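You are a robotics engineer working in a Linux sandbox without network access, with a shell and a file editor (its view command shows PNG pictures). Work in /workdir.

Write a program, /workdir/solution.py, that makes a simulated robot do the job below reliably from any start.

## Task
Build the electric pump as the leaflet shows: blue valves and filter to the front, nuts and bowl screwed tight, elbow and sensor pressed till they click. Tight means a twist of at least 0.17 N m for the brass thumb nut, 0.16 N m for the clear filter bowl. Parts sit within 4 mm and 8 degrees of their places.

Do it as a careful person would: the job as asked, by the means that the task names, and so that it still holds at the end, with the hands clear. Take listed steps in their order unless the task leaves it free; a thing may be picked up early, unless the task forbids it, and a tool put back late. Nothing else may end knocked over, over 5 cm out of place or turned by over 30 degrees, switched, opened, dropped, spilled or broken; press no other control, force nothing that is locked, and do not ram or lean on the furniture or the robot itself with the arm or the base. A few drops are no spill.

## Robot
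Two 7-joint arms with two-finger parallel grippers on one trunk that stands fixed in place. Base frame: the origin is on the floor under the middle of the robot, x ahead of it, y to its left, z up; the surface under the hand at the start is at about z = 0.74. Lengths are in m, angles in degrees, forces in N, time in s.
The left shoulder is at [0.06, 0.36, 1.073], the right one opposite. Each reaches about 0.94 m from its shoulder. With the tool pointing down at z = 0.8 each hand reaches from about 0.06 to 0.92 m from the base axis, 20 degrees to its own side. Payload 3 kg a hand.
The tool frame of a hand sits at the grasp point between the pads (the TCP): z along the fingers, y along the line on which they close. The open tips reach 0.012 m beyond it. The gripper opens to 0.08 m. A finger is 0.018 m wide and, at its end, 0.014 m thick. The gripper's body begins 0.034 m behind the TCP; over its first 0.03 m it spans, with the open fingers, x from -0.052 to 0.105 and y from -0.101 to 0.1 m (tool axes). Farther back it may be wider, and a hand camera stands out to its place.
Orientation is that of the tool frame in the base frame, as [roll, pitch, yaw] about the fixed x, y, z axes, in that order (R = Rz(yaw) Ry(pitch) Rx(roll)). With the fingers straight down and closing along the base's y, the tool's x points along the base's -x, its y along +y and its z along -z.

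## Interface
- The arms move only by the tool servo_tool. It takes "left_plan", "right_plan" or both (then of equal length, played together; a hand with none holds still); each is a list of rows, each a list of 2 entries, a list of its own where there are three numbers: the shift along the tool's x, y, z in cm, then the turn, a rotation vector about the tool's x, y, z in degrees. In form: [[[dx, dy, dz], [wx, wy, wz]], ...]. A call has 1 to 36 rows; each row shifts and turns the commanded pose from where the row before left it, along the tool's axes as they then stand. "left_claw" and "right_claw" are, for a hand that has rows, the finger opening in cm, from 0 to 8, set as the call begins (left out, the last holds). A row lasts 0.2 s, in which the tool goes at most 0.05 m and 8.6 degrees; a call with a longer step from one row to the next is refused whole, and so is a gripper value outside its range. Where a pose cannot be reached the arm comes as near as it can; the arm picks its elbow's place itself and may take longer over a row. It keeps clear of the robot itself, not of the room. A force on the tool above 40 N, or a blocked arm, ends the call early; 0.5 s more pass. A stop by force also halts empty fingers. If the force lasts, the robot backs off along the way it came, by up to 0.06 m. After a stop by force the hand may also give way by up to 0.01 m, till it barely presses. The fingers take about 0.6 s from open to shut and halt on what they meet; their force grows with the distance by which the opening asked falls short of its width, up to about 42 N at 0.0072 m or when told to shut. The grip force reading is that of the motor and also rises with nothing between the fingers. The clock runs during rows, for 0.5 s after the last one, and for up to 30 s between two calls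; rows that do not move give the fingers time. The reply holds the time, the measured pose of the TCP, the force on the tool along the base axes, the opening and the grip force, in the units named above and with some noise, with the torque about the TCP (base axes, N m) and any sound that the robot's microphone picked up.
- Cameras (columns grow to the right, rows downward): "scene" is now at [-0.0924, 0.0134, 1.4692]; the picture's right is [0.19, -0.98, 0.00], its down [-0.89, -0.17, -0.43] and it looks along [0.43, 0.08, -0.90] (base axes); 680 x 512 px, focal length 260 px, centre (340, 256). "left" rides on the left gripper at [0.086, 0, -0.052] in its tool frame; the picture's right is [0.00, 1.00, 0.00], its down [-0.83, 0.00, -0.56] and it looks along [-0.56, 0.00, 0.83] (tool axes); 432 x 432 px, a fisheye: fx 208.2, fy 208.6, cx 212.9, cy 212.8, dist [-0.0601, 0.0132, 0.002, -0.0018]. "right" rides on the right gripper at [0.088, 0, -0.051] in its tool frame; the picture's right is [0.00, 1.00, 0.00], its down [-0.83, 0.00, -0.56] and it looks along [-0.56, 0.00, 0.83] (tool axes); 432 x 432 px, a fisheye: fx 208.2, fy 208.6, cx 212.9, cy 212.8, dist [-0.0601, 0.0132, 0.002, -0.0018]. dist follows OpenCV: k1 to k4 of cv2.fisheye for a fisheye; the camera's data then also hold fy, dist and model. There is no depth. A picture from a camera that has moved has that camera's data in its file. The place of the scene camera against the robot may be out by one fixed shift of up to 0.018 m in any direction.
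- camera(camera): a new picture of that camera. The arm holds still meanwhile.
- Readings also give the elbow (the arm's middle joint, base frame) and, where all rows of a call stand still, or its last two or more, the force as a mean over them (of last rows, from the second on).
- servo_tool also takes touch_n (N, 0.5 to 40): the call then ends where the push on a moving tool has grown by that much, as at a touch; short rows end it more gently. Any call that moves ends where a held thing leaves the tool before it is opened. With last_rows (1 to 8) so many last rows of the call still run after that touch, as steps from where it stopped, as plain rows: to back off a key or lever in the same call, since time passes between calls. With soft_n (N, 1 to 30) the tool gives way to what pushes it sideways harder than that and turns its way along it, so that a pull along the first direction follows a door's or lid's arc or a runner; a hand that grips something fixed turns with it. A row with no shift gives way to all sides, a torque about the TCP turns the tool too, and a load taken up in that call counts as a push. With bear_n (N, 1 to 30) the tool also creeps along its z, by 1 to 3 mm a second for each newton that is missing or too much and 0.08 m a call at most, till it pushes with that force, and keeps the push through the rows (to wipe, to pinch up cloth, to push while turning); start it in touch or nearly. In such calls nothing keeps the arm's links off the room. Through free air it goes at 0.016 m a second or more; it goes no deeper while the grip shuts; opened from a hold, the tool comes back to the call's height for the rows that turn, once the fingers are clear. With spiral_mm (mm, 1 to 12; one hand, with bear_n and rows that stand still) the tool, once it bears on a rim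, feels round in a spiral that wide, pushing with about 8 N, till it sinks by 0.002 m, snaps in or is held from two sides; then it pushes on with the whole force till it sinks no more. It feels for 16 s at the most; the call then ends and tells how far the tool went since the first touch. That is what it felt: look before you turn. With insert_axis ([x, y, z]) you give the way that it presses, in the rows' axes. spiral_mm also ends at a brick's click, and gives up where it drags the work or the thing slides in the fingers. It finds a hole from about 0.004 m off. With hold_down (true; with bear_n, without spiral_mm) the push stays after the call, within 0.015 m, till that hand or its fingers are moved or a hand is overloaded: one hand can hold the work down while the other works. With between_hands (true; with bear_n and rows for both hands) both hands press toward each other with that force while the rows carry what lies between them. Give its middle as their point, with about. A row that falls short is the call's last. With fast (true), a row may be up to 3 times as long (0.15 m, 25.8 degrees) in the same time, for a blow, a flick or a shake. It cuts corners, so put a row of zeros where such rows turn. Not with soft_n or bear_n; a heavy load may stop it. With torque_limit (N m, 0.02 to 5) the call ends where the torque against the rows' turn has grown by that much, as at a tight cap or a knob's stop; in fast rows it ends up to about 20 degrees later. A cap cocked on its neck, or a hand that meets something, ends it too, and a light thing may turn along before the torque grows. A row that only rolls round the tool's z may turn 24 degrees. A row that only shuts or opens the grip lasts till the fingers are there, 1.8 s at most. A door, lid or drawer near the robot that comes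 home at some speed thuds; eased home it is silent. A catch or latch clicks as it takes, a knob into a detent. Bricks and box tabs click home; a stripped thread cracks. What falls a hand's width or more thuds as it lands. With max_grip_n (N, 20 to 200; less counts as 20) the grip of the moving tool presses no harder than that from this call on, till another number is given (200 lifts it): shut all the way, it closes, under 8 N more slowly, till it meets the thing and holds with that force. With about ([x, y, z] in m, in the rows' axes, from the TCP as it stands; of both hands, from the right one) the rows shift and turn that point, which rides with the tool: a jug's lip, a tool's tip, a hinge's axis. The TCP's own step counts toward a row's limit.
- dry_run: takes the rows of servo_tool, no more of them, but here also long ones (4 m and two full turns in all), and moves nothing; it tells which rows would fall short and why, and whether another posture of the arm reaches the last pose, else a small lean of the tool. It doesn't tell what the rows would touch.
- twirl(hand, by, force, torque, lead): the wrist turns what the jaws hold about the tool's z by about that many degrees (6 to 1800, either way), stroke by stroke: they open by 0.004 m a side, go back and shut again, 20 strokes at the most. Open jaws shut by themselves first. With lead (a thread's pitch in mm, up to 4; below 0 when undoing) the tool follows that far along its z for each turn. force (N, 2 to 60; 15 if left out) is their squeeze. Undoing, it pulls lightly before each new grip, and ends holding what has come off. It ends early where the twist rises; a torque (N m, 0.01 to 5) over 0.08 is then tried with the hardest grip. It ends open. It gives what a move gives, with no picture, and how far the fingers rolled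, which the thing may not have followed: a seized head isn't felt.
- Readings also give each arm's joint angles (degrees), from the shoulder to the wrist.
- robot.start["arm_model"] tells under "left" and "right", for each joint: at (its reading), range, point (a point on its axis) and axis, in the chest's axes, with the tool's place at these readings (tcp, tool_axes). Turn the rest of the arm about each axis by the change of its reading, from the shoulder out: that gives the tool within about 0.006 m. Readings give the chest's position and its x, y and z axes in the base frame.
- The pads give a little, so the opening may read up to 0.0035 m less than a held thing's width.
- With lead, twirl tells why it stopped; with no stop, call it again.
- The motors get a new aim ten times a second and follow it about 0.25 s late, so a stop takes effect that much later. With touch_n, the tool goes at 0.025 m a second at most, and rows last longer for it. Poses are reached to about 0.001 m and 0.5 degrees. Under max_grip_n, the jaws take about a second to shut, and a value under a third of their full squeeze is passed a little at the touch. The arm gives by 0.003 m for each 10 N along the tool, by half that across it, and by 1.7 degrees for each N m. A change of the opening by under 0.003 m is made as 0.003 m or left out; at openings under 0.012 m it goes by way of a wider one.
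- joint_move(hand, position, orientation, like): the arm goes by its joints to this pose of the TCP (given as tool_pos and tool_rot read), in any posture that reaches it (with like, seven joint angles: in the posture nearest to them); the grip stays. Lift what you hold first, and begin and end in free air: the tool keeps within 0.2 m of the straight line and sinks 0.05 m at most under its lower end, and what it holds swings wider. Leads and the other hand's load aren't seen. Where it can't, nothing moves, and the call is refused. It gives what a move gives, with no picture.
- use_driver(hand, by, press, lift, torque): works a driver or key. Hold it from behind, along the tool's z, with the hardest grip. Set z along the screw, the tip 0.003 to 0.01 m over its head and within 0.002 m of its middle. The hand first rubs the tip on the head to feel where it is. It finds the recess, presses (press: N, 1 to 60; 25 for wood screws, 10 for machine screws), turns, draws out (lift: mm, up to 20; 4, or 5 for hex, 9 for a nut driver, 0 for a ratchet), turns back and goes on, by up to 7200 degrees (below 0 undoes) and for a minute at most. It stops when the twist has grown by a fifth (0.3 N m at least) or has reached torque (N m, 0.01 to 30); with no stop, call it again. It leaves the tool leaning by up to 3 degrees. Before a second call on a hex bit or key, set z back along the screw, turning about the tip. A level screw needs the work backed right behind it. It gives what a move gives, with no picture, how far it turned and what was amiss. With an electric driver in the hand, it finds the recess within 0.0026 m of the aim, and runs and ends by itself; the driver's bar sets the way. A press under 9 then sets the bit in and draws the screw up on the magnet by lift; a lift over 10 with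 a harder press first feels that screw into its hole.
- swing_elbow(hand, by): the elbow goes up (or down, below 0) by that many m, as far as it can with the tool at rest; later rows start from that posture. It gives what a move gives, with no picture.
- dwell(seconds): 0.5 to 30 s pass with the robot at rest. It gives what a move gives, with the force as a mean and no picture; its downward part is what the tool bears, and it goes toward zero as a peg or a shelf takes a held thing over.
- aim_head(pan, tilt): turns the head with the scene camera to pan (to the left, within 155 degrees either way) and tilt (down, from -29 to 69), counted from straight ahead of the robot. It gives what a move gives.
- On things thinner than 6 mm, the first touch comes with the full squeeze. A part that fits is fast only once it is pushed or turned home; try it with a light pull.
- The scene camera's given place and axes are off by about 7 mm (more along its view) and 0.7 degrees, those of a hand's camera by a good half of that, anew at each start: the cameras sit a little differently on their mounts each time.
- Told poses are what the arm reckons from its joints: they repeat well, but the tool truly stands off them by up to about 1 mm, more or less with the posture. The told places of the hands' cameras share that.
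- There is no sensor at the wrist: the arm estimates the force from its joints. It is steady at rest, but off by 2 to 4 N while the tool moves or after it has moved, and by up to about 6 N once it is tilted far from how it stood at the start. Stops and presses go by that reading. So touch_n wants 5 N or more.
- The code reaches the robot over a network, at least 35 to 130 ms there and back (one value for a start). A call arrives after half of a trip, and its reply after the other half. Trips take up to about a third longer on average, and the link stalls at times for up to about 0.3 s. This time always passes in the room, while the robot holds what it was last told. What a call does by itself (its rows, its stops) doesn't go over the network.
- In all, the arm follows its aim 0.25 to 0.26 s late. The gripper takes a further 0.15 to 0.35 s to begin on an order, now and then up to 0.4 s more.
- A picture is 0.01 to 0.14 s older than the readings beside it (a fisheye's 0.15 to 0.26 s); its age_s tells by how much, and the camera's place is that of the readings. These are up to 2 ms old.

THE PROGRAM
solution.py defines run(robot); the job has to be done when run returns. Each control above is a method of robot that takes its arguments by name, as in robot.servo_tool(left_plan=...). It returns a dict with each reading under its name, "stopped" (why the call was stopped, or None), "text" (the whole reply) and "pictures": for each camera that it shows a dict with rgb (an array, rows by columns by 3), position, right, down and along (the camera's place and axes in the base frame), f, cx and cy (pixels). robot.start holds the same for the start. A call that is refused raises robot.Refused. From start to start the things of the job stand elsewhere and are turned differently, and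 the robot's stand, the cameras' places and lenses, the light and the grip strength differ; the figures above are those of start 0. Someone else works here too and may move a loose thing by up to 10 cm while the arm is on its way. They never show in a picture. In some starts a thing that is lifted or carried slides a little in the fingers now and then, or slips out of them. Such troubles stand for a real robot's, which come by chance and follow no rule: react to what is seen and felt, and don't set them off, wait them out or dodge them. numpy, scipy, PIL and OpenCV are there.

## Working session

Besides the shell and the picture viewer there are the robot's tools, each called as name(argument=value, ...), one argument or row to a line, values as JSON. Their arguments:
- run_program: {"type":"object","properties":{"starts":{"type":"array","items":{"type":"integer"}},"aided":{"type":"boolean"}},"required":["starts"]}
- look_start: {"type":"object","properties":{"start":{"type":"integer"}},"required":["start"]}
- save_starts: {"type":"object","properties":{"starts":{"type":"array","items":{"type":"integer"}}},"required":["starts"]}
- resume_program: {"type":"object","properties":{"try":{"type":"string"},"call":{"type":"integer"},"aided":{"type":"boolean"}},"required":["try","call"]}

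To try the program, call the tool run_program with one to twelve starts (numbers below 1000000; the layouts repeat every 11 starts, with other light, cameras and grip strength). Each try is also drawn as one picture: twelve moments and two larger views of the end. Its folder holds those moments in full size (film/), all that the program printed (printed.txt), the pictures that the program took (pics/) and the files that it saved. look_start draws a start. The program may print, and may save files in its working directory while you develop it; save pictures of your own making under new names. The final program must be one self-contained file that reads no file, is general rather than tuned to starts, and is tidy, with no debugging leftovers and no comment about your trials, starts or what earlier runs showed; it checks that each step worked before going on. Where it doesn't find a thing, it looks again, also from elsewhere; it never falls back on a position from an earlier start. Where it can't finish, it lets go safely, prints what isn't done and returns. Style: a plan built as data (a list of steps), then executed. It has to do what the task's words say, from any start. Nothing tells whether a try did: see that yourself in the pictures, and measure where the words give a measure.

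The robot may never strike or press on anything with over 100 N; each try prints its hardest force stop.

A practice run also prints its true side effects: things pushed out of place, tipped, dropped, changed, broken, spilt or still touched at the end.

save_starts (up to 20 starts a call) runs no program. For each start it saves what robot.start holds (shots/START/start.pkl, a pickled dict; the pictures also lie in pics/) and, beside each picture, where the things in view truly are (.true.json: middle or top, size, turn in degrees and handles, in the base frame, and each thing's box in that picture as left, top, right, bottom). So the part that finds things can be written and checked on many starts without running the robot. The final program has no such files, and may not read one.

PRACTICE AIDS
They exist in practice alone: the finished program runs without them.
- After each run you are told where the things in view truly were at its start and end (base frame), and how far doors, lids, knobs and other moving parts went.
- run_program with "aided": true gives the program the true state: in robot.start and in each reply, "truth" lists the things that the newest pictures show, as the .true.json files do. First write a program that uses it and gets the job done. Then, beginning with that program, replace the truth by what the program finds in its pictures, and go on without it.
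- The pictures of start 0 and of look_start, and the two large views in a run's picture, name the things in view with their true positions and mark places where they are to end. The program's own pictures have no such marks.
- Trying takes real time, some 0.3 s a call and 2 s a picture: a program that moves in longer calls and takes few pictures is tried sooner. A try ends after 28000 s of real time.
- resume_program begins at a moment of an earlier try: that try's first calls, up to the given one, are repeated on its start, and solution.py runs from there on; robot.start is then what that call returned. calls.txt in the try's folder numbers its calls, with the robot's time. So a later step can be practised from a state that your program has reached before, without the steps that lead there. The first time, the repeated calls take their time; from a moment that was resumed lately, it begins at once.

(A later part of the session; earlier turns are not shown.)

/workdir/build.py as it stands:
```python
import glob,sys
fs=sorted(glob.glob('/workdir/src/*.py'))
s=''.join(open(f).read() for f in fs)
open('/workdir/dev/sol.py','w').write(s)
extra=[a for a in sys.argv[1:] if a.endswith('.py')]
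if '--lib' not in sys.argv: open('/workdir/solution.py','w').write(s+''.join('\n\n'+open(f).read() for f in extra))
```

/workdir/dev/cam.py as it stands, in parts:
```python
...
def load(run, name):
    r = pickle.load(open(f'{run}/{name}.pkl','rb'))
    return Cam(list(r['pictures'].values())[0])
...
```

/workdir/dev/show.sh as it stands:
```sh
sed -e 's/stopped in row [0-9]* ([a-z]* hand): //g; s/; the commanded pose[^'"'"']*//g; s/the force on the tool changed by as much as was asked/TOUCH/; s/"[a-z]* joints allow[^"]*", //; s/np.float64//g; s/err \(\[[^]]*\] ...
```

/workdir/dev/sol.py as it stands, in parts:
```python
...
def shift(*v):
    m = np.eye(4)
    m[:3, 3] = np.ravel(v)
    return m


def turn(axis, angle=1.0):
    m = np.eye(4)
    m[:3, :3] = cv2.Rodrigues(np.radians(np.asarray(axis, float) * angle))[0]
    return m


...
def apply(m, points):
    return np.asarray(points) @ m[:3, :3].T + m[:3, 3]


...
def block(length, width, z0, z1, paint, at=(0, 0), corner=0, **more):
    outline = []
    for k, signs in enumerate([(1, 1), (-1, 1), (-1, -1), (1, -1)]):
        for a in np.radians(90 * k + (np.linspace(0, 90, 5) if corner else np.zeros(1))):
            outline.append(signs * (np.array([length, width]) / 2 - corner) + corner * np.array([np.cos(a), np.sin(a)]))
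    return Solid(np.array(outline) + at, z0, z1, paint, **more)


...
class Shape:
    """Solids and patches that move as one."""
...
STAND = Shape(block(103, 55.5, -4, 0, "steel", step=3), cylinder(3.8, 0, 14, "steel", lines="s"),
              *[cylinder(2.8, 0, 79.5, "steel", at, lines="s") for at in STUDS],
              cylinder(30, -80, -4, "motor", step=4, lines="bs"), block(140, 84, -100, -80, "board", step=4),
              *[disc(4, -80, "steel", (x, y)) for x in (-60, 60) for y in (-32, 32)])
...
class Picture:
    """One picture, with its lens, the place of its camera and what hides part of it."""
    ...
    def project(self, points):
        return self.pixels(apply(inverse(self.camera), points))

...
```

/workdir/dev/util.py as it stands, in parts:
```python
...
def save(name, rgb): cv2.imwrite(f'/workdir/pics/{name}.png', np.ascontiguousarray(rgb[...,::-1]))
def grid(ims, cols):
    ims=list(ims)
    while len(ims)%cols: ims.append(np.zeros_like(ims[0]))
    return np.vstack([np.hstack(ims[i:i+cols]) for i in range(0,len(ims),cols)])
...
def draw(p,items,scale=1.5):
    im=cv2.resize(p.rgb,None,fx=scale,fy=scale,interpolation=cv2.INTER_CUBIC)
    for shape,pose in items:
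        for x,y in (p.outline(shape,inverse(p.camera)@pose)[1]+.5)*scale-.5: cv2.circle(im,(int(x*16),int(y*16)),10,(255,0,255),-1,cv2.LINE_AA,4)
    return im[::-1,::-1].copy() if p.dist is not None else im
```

```bash
cd /workdir; for s in 10 4; do sh dev/show.sh runs/011_start$s/printed.txt | sed "s/'s line, as far along as the tool got//; s/it sank and bears again, or is held from two sides/SANK/g; s/ F \[[^]]*\]//" | grep -v -e lifted -e ' over' -e ' down.*g 0.[0-9] $' -e 'placed.*TOUCH' -e 'since the first touch.*SANK' | sed '/== fil/,$d'| cut -c1-200; echo; done; head -3 runs/011_start7/printed.txt; grep -h "^{" runs/011_start*/printed.txt
```

```text
== hub left cost 3.1 lean 0 0 grip [ 0. 0. 17.05] drop 0.0 cpu 5.6
 shut w 20.3 g 31.9 
 touch [ 0.7 -1.2 16.65] w 20.3 g 31.6 TOUCH
 spiral [-0.7 0.4 0.75] w 20.0 g 31.8 SANK
 truth brass drive hub [0. 0. 8.] -50.0 0 [ 0. 17.]
== bea left cost 4.7 lean 0 0 grip [ 0. 0. 15.71] drop 0.0 cpu 7.7
 shut w 34.1 g 31.9 
 touch [ 0. -0.5 12.49] w 33.8 g 31.8 TOUCH
 spiral [-1.5 1. -0.51] w 33.5 g 31.9 SANK
 placed [-1.5 1. -0.51] w 33.5 g 32.1 
 truth steel bearing [1. 0. 9.] -70.0 0 [ 4. 15.]
== hou left cost 10.9 lean 20 20 grip [-8.97 0. 20.98] drop 4.0 cpu 5.3
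 shut w 55.6 g 32.2 
 touch [-0.2 0.47 74.82] w 55.6 g 31.9 TOUCH
 spiral [-0.3 0.57 -4.18] w 55.6 g 31.5 
 []
 truth grey drive housing [ 0. 1. 10.] -90.0 0 [ 0. 20.]
== dia right cost 6.8 lean 10 10 grip [ 0.52 -0. 11.75] drop 4.0 cpu 4.5
 shut w 55.4 g 32.3 
 touch [-0.5 -1.08 56.45] w 55.4 g 31.3 TOUCH
 spiral [-0.4 1.02 -2.85] w 55.4 g 32.1 SANK
 placed [-0.7 1.22 -1.05] w 55.4 g 31.7 
 truth black diaphragm [ 0. -1. 22.] -90.0 0 [20. 25.]
== pi0 left cost 5.5 lean 0 0 grip [ 0. 0. 19.4] drop 0.0 cpu 1.4
 down [ 2.17 -1.69 17.9 ] w 39.5 g 0.0 the arm was blocked (forearm on something outside)
 shut w 0.0 g 25.0 
 placed [ 0.4 -0.1 -1.8] w 0.0 g 25.0 
pi1 NO PLAN
== pla right cost 3.2 lean 0 0 grip [ 0. 0. 19.64] drop 0.0 cpu 1.6
 shut w 55.6 g 31.9 
 touch [-0.6 -0.8 -0.04] w 55.6 g 32.4 TOUCH
 truth cream valve plate [ 0. -1. 34.] -90.0 0 [25. 43.]
== va0 left cost 3.4 lean 0 0 grip [ 0. 0. 21.58] drop 0.0 cpu 2.7
 shut w 10.4 g 31.8 
 touch [ 0. -0.2 6.72] w 10.4 g 31.2 TOUCH
 spiral [ 0.1 -0.6 1.02] w 10.4 g 31.8 SANK
 truth blue inlet valve [-16. -11. 45.] -89.0 0 [37. 54.]
== va1 right cost 4.1 lean 0 0 grip [ 0. 0. 21.58] drop 0.0 cpu 0.8
 shut w 10.9 g 32.3 
 placed [0.3 0. 0.52] w 10.9 g 32.1 
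 truth blue inlet valve [ 16. -12. 45.] -100.0 0 [37. 54.]
 truth blue inlet valve [-16. -11. 45.] -89.0 0 [37. 54.]
== va2 left cost 3.4 lean 0 0 grip [ 0. 0. 21.58] drop 0.0 cpu 1.7
 shut w 10.9 g 32.3 
 touch [1.1 0.1 4.83] w 10.7 g 32.1 TOUCH
 spiral [ 1.1 0.6 -0.58] w 10.7 g 32.3 SANK
 placed [ 1.2 0.5 -0.58] w 10.7 g 32.4 
 truth red outlet valve [-17. 13. 45.] -20.0 0 [37. 54.]
== va3 left cost 5.5 lean 0 0 grip [ 0. 0. 21.58] drop 0.0 cpu 2.3
 shut w 10.9 g 32.1 
 placed [-0.3 -0.3 -2.27] w 0.0 g 25.4 
 truth red outlet valve [-17. 13. 45.] -20.0 0 [37. 54.]
== hea left cost 4.0 lean 20 20 grip [34.97 0. 21.06] drop 0.0 cpu 2.1
 shut w 55.9 g 32.1 
 touch [-1.5 0.37 40.34] w 55.9 g 31.9 TOUCH
 spiral [0.2 1.37 0.64] w 55.9 g 31.9 SANK
 truth black pump head [ 1. -6. 59.] -90.0 0 [43. 75.]
== nu0 left cost 2.2 lean 0 0 grip [ 0. 0. 17.2] drop 0.0 cpu 1.7
 shut w 24.2 g 32.2 
 placed [-0.5 0.3 -8.5] w 24.2 g 32.2 
 twirl [ -0.9 0.4 -10.8] w 38.5 g 0.0 
 ['hardest press of base, trunk or arm so far: 42 N', 'stops so far: 1', 'fingers rolled: 1010.0', 'strokes: 7'] [-0.15, 0.11, -0.16] -182.4
 [('brass thumb nut', array([-42., 0., 74.]), -48.0, 0)]
 twirl [ -0.9 0.4 -12. ] w 38.0 g 0.0 
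 ['hardest press of base, trunk or arm so far: 42 N', 'stops so far: 1', 'fingers rolled: 900.0', 'strokes: 6'] [-0.1, 0.07, -0.26] -182.1
 [('brass thumb nut', array([-42., 0., 71.]), 140.0, 0)]
 twirl [ -0.6 0.5 -11.5] w 37.7 g 0.0 the twist at the wrist rose to the torque asked for
 ['hardest press of base, trunk or arm so far: 42 N', 'stops so far: 1', 'fingers rolled: 312.0', 'strokes: 4', 'stopped: the twist at the wrist rose to the torque asked for'] [-0.06, -0.18, -0.15] -1
 [('brass thumb nut', array([-42., 0., 70.]), 157.0, 0)]
 truth brass thumb nut [-42. 0. 70.] 157.0 0 [63. 78.]
== nu1 left cost 2.2 lean 0 0 grip [ 0. 0. 17.2] drop 0.0 cpu 0.9
 shut w 24.2 g 32.3 
 touch [-0.2 0.3 1.3] w 24.2 g 32.0 TOUCH
 twirl [-1. 0.5 -4.2] w 38.5 g 0.1 
 ['hardest press of base, trunk or arm so far: 42 N', 'stops so far: 1', 'fingers rolled: 1030.0', 'strokes: 7'] [0.15, -0.03, 0.02] -190.0
 [('brass thumb nut', array([-42., 0., 70.]), 157.0, 0), ('brass thumb nut', array([42., 0., 74.]), -27.0, 0)]
 twirl [-0.9 0.5 -7. ] w 37.4 g 0.1 
 ['hardest press of base, trunk or arm so far: 42 N', 'stops so far: 1', 'fingers rolled: 900.0', 'strokes: 6'] [-0.19, -0.01, -0.07] -190.7
 [('brass thumb nut', array([-42., 0., 70.]), 157.0, 0), ('brass thumb nut', array([42., 0., 71.]), 155.0, 0)]
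 twirl [-3.9 0.9 -7.3] w 36.7 g 0.1 
 ['hardest press of base, trunk or arm so far: 42 N', 'stops so far: 1', 'fingers rolled: 720.0', 'strokes: 7'] [0.09, -0.01, -0.07] -198.3
 [('brass thumb nut', array([-42., 0., 70.]), 157.0, 0), ('brass thumb nut', array([42., 0., 70.]), 123.0, 0)]
 twirl [ 0.1 0.8 -7.4] w 37.4 g 0.1 
 ['hardest press of base, trunk or arm so far: 42 N', 'stops so far: 1', 'fingers rolled: 469.0', 'strokes: 9'] [-0.12, -0.05, -0.16] -45.8
 [('brass thumb nut', array([-42., 0., 70.]), 157.0, 0), ('brass thumb nut', array([42., 0., 70.]), 121.0, 0)]
 twirl [-1.1 1.4 -7.3] w 36.7 g 0.0 the twist at the wrist rose to the torque asked for
 ['hardest press of base, trunk or arm so far: 42 N', 'stops so far: 1', 'fingers rolled: 2.0', 'strokes: 2', 'stopped: the twist at the wrist rose to the torque asked for'] [-0.07, -0.06, -0.02] -49.
 [('brass thumb nut', array([-42., 0., 70.]), 157.0, 0), ('brass thumb nut', array([42., 0., 70.]), 121.0, 0)]
 truth brass thumb nut [42. 0. 70.] 121.0 0 [63. 78.]

hub NO PLAN
== bea right cost 4.7 lean 0 0 grip [ 0. 0. 15.71] drop 0.0 cpu 5.4
 shut w 33.7 g 33.9 
 placed [-0.4 1. -2.71] w 33.7 g 34.0 
 truth steel bearing [-0.8 -0.1 5. ] -149.0 0 [ 0. 11.]
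== hou left cost 7.6 lean 10 10 grip [-0.52 0. 21.11] drop 12.0 cpu 6.0
 shut w 55.4 g 33.5 
 touch [ 0.5 0.48 67.59] w 55.4 g 33.7 TOUCH
 spiral [-0.4 1.98 -8.91] w 55.4 g 33.6 
 ['the left tool went since the first touch: [-0.0012, 0.0017, -0.0026]']
 truth grey drive housing [-0.8 -0.1 10. ] 91.0 0 [ 0. 20.]
== dia right cost 5.0 lean 10 10 grip [ 0.52 -0. 11.75] drop 4.0 cpu 1.6
 shut w 55.4 g 34.2 
 touch [ 0. 0.12 28.65] w 55.4 g 33.8 TOUCH
 spiral [ 0.2 1.42 -3.45] w 55.4 g 34.0 
 ['the right tool went since the first touch: [0.0002, 0.0015, -0.0012]']
 placed [ 0.2 1.22 -3.15] w 55.4 g 34.4 
 truth black diaphragm [-0.8 -0.1 22. ] -89.0 0 [20. 25.]
== pi0 left cost 4.8 lean 0 0 grip [ 0. 0. 19.4] drop 0.0 cpu 3.5
 shut w 22.4 g 33.5 
 touch [ 0.4 0.6 -0.4] w 22.4 g 33.7 TOUCH
 truth orange piston [-16.8 0.9 28. ] -91.0 0 [20. 35.]
== pi1 right cost 4.8 lean 0 0 grip [ 0. 0. 19.4] drop 0.0 cpu 0.9
 shut w 22.4 g 34.1 
 touch [0.4 1.4 0.1] w 22.4 g 33.9 TOUCH
 truth orange piston [-15.8 0.9 28. ] -91.0 0 [20. 35.]
 truth orange piston [16.2 0.9 28. ] 109.0 0 [20. 35.]
== pla left cost 5.0 lean 10 10 grip [-0.52 0. 22.17] drop 0.0 cpu 1.0
 shut w 55.8 g 33.9 
 touch [ 0.5 -0.72 7.13] w 55.1 g 32.3 TOUCH
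 spiral [-1. -0.72 3.93] w 55.1 g 32.5 SANK
 truth cream valve plate [ 0.2 -1.1 34. ] -90.0 0 [25. 43.]
== va0 left cost 3.4 lean 0 0 grip [ 0. 0. 21.58] drop 0.0 cpu 2.5
 shut w 10.5 g 34.7 
 touch [-0.3 0.3 4.93] w 10.5 g 34.2 TOUCH
 spiral [-2.1 1.5 -0.08] w 10.5 g 34.1 SANK
 placed [-2. 1.4 -0.08] w 10.5 g 34.2 
 truth blue inlet valve [-17.8 -13.1 45. ] -89.0 0 [37. 54.]
== va1 left cost 3.8 lean 0 0 grip [ 0. 0. 21.58] drop 0.0 cpu 0.8
 shut w 10.5 g 34.5 
TRAVEL STOP the held thing left the tool
 placed [ 0.1 -0.6 -2.08] w 0.0 g 26.8 
 truth blue inlet valve [-17.8 -13.1 45. ] -89.0 0 [37. 54.]
== va2 left cost 3.4 lean 0 0 grip [ 0. 0. 21.58] drop 0.0 cpu 2.4
 shut w 10.5 g 33.9 
 placed [-0.3 -0.5 -0.48] w 10.5 g 34.0 
 truth red outlet valve [-15.8 11.9 45. ] -20.0 0 [37. 54.]
== va3 left cost 5.0 lean 0 0 grip [ 0. 0. 21.58] drop 0.0 cpu 1.9
 shut w 10.5 g 33.8 
 touch [ 0.4 -0.4 4.93] w 10.5 g 34.1 TOUCH
 spiral [ 0.5 -0.2 -0.38] w 10.5 g 33.8 SANK
 placed [ 0.5 -0.2 -0.38] w 10.5 g 34.3 
 truth red outlet valve [-15.8 11.9 45. ] -20.0 0 [37. 54.]
 truth red outlet valve [16.2 11.9 45. ] 10.0 0 [37. 54.]
== hea left cost 1.8 lean 0 0 grip [36. 0. 18.46] drop 0.0 cpu 2.4
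 shut w 55.8 g 34.3 
 touch [0.4 0.7 0.54] w 55.8 g 34.1 TOUCH
 truth black pump head [-1.8 -6.1 59. ] -90.0 0 [43. 75.]
== nu0 left cost 2.2 lean 0 0 grip [ 0. 0. 17.2] drop 0.0 cpu 1.1
 shut w 24.1 g 34.2 
 touch [ 0.5 -0.4 0.9] w 24.1 g 34.0 TOUCH
 twirl [-0.1 0.7 -4. ] w 37.7 g 0.0 
 ['fingers rolled: 1050.0', 'strokes: 7'] [0.1, -0.03, 0.13] -208.5
 [('brass thumb nut', array([-42.8, -0.1, 74. ]), -62.0, 0)]
 twirl [-0.2 0.7 -6.2] w 37.7 g 0.1 
 ['fingers rolled: 900.0', 'strokes: 6'] [0.26, 0.21, 0.03] -208.9
 [('brass thumb nut', array([-42.8, -0.1, 71. ]), 120.0, 0)]
 twirl [ 0.2 0.2 -6.7] w 37.4 g 0.1 
 ['fingers rolled: 900.0', 'strokes: 6'] [0.25, 0.24, -0.14] -208.9
 [('brass thumb nut', array([-42.8, -0.1, 70. ]), 103.0, 0)]
 twirl [-0.1 0.5 -7.9] w 37.1 g 0.0 the twist at the wrist rose to the torque asked for
 ['fingers rolled: 185.0', 'strokes: 4', 'stopped: the twist at the wrist rose to the torque asked for'] [0.14, 0.06, 0.01] -73.6
 [('brass thumb nut', array([-42.8, -0.1, 70. ]), 100.0, 0)]
 truth brass thumb nut [-42.8 -0.1 70. ] 100.0 0 [63. 78.]
== nu1 left cost 2.2 lean 0 0 grip [ 0. 0. 17.2] drop 0.0 cpu 0.8
 shut w 24.1 g 33.7 
 touch [ 0.1 -0.1 -0.2] w 24.1 g 33.9 TOUCH
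 twirl [-0.2 0.6 -3.5] w 38.8 g 0.1 
 ['fingers rolled: 758.0', 'strokes: 8'] [0.15, 0.16, 0.11] -185.1
 [('brass thumb nut', array([-42.8, -0.1, 70. ]), 100.0, 0), ('brass thumb nut', array([41.2, -0.1, 75. ]), -133.0, 0)]
 twirl [-0.2 0.8 -5.9] w 37.4 g 0.1 
 ['fingers rolled: 825.0', 'strokes: 7'] [0.17, 0.15, -0.05] -66.1
 [('brass thumb nut', array([-42.8, -0.1, 70. ]), 100.0, 0), ('brass thumb nut', array([41.2, -0.1, 72. ]), 137.0, 0)]
 twirl [-0.1 0.6 -7.3] w 37.1 g 0.2 the twist at the wrist rose to the torque asked for
 ['fingers rolled: 840.0', 'strokes: 7', 'stopped: the twist at the wrist rose to the torque asked for'] [0.19, 0.34, -0.05] -146.6
 [('brass thumb nut', array([-42.8, -0.1, 70. ]), 100.0, 0), ('brass thumb nut', array([41.2, -0.1, 70. ]), 103.0, 0)]
 truth brass thumb nut [41.2 -0.1 70. ] 103.0 0 [63. 78.]

== hub right cost 8.5 lean 40 40 grip [ 1.93  0.   18.5 ] drop 0.0 cpu 8.1
 down t 30.9 [498.2 290.6 757.6] err [-0.01 -0.18 -0.65] [ 0.04  0.09 -0.  ] w 37.0 g 0.0 F [-0.5 -0.7  0.7] 
 shut t 32.2 [498.3 290.6 757.6]  w 24.9 g 35.2 F [-0.5 -0.7  0.6] 
```

View /workdir/runs/011_start10/film.png

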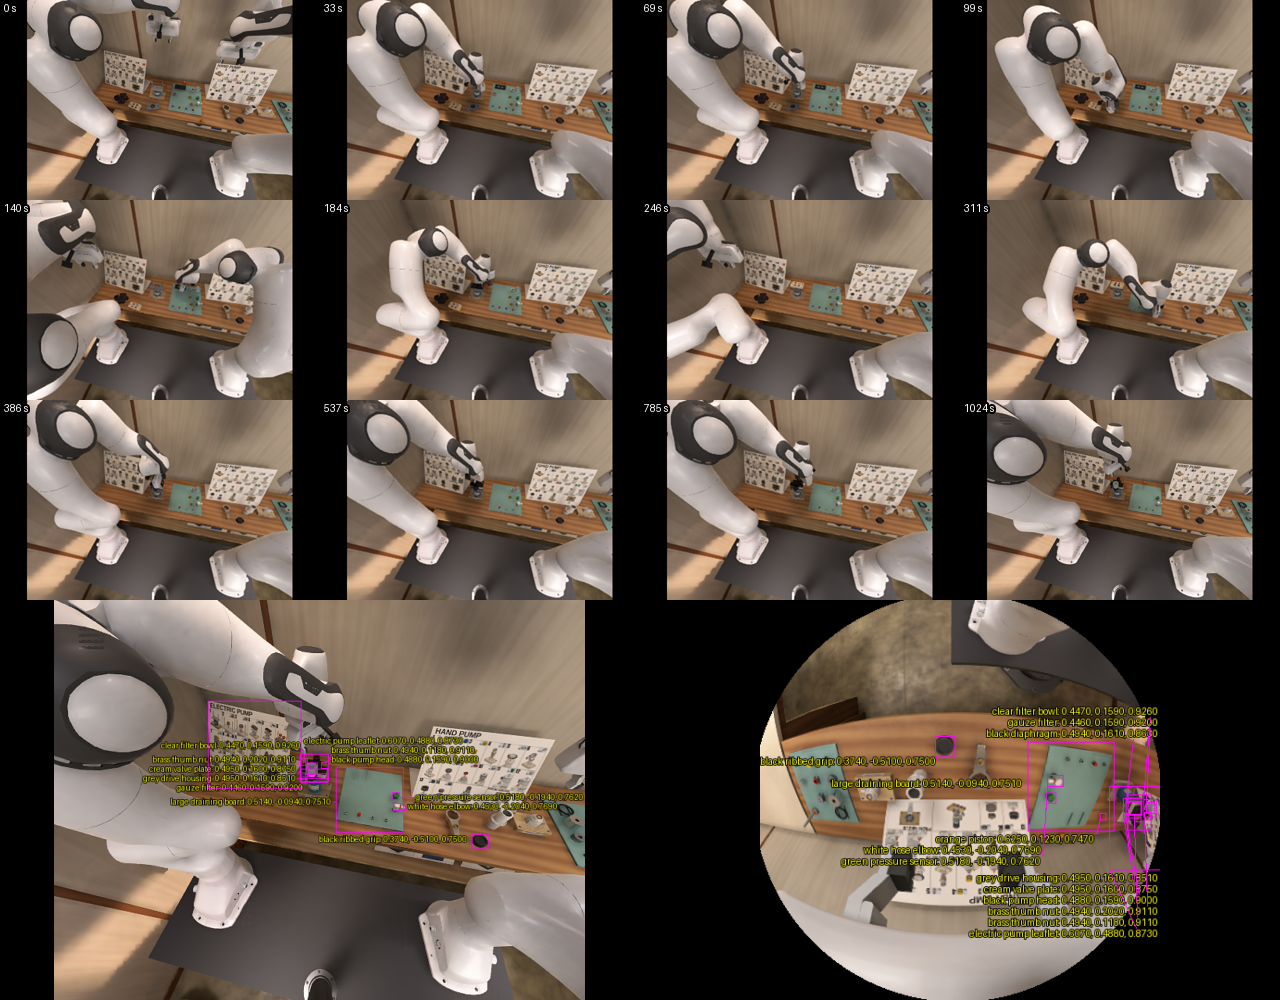

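```bash
cd /workdir; python3 build.py --lib; grep -A4 "== va3" runs/011_start10/printed.txt | cut -c1-150;  grep -A5 "== va1" runs/011_start4/printed.txt | cut -c1-150; cd dev; cat > t_l.py <<'EOF'
from util import *
np.set_printoptions(precision=1,suppress=True,linewidth=200)
B={0:(494,160),1:(732,204),2:(744,110),3:(694,110),4:(644,159),5:(694,111),6:(594,160),7:(494,160),8:(444,210),9:(694,110),10:(494,160)}
LEAF=Shape(block(428,303,-2,0,"white",(0,151.5),frame=turn(X,60),step=10,lines="t"))
ims=[]
for s in range(11):
    d=pickle.load(open(f'../shots/{s}/start.pkl','rb')); p=Picture(d['pictures']['scene']); P=shift(*B[s],841)@turn(Z,-90)
    im=draw(p,[(LEAF,P@shift(-279,56,-101)),(LEAF,P@shift(640,50,-101)),(STAND,P)],1.0)
    c=p.project(apply(P,(0,60,0))).astype(int); im=np.pad(im,((300,300),(300,300),(0,0))); ims.append(cv2.resize(im[c[1]+300-105:c[1]+300+115,c[0]+300-160:c[0]+300+270],None,fx=1,fy=1))
save('a0',grid(ims,3))
r=pickle.load(open('../runs/011_start10/pi0_pre.pkl','rb'))['state']; print(r['left_joint angles'],r['left_elbow'],r['left_tool_pos'],r['left_tool_rot'])
for s in (7,10,4):
    print(s,[(f.split('/')[-1][:3],[round(v) for v in np.array(pickle.load(open(f,'rb'))['state'][list(pickle.load(open(f,'rb'))['pictures'])[0]+'_joint angles'])[[2,4]]]) for f in sorted(glob.glob(f'../runs/011_start{s}/*_pre.pkl'))])
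EOF
python3 t_l.py
```

```text
== va3 left cost 5.5 lean 0 0 grip [ 0.    0.   21.58] drop 0.0 cpu 2.3
 down t 338.4 [394.6 -48.1 771.5] err [ 0.6  -0.05  0.22] [ 0.   0.1 -0. ] w 28.6 g 0.1 F [-1.5 -0.4  0.8] 
 shut t 339.6 [394.7 -47.1 771.5]  w 10.9 g 32.1 F [-0.8 -0.2  1.4] 
 lifted t 341.2 [394.4 -48.9 796.6]  w 0.0 g 24.6 F [-0.6  0.1 -0.7] stopped in row 5 (left hand): the held thing left the tool; the commanded pose is
 over t 347.1 [506.6 144.4 914.3] err [ 0.6   0.4  15.32] [0.16 0.23 0.1 ] w 0.0 g 24.6 F [ 0.5 -0.2 -1.2] 
== va1 left cost 3.8 lean 0 0 grip [ 0.    0.   21.58] drop 0.0 cpu 0.8
 down t 292.1 [545.8  15.2 769.6] err [ 0.75  0.18 -0.68] [ 0.05  0.13 -0.2 ] w 28.6 g 0.0 F [0.9 0.6 0.6] 
 shut t 293.1 [545.8  15.1 769.7]  w 10.5 g 34.5 F [1.  0.6 0.8] 
 lifted t 294.7 [545.3  14.7 795.3]  w 10.5 g 33.6 F [ 0.8  0.2 -1.3] 
TRAVEL STOP stopped in row 17 (left hand): the held thing left the tool; the commanded pose is now the measured one
 over t 298.8 [602.4  99.4 949.7] err [-29.7  -43.8   50.73] [-0.03  0.1  39.1 ] w 0.0 g 26.4 F [-0.3 -0.5 -0.7] stopped in row 17 (left hand): the he
[-9.0, 39.6, 32.5, 111.4, -33.2, 38.6, 84.1] [0.319, 0.3562, 1.2721] [0.624, 0.1224, 0.8085] [-179.9, 0.0, -140.1]
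7 [('bea', [17, -18]), ('bow', [14, -14]), ('dia', [-1, 16]), ('fil', [16, -16]), ('hea', [-17, 0]), ('hou', [25, -28]), ('hub', [20, -65]), ('nu0', [29, -29]), ('nu1', [15, -15]), ('pi0', [4, -4]), ('pla', [-19, 32]), ('va0', [7, -6]), ('va1', [7, -6]), ('va2', [21, -19]), ('va3', [17, -14])]
10 [('bea', [32, -31]), ('bow', [-34, 30]), ('dia', [3, 13]), ('fil', [17, -16]), ('hea', [13, -5]), ('hou', [13, 99]), ('hub', [37, -38]), ('nu0', [38, -38]), ('nu1', [13, -13]), ('pi0', [32, -33]), ('pla', [4, -3]), ('va0', [48, -46]), ('va1', [-10, 8]), ('va2', [45, -45]), ('va3', [46, -43])]
4 [('bea', [21, -22]), ('bow', [114, 68]), ('dia', [140, 52]), ('fil', [118, 63]), ('hea', [-9, 10]), ('hou', [-24, 46]), ('nu0', [16, -16]), ('nu1', [20, -20]), ('pi0', [10, -9]), ('pi1', [143, 38]), ('pla', [7, 14]), ('va0', [14, -14]), ('va1', [2, -2]), ('va2', [16, -15]), ('va3', [17, -17])]
```

View /workdir/pics/a0.png

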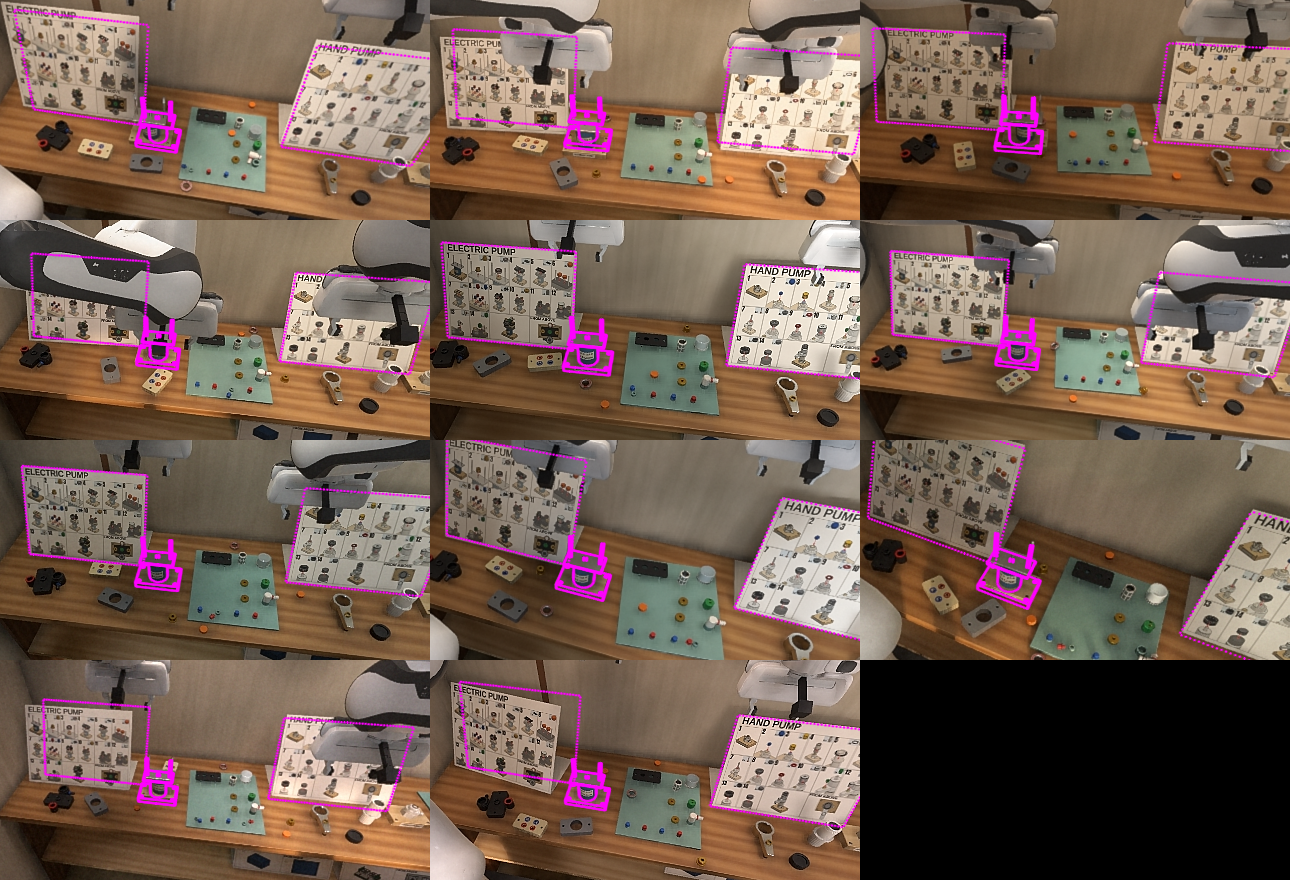

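```bash
cd /workdir; ls; ls src dev runs shots; wc -l src/*.py dev/*.py
```

```text
build.py
dev
pics
runs
shots
solution.py
src
start0
dev:
base.py
base4.pk
big6.pk
cal11.pk
cal13.pk
cal16.pk
cal18.pk
cam.py
ed.py
exp1.py
exp2.py
exp3.py
exp4.py
exp_common.py
geo.py
look6.py
m_base.py
m_big.py
m_fing.py
m_parts.py
mock.py
mount4L.pk
mounts.pk
ortho.py
parts6.pk
show.sh
sol.py
t_cal.py
t_cal2.py
t_cal3.py
t_l.py
t_p.py
t_pad.py
t_r.py
util.py

runs:
002_start1
003_start0
004_start4
005_start4
006_start6
007_start11
007_start13
007_start16
007_start18
008_start7
009_start7
010_start0
010_start4
010_start7
011_start10
011_start4
011_start7

shots:
0
1
10
2
3
4
5
6
7
8
9

src:
a_geometry.py
b_models.py
c_vision.py
d_room.py
e_arm.py
f_grasp.py
   224 src/a_geometry.py
   107 src/b_models.py
   157 src/c_vision.py
    95 src/d_room.py
   123 src/e_arm.py
   118 src/f_grasp.py
    41 dev/base.py
    55 dev/cam.py
     5 dev/ed.py
    30 dev/exp1.py
    33 dev/exp2.py
    83 dev/exp3.py
    14 dev/exp4.py
    11 dev/exp_common.py
   128 dev/geo.py
     7 dev/look6.py
    16 dev/m_base.py
    31 dev/m_big.py
    22 dev/m_fing.py
    41 dev/m_parts.py
    31 dev/mock.py
    14 dev/ortho.py
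   824 dev/sol.py
    40 dev/t_cal.py
    23 dev/t_cal2.py
    16 dev/t_cal3.py
    13 dev/t_l.py
     7 dev/t_p.py
    22 dev/t_pad.py
     9 dev/t_r.py
    29 dev/util.py
  2369 total
```

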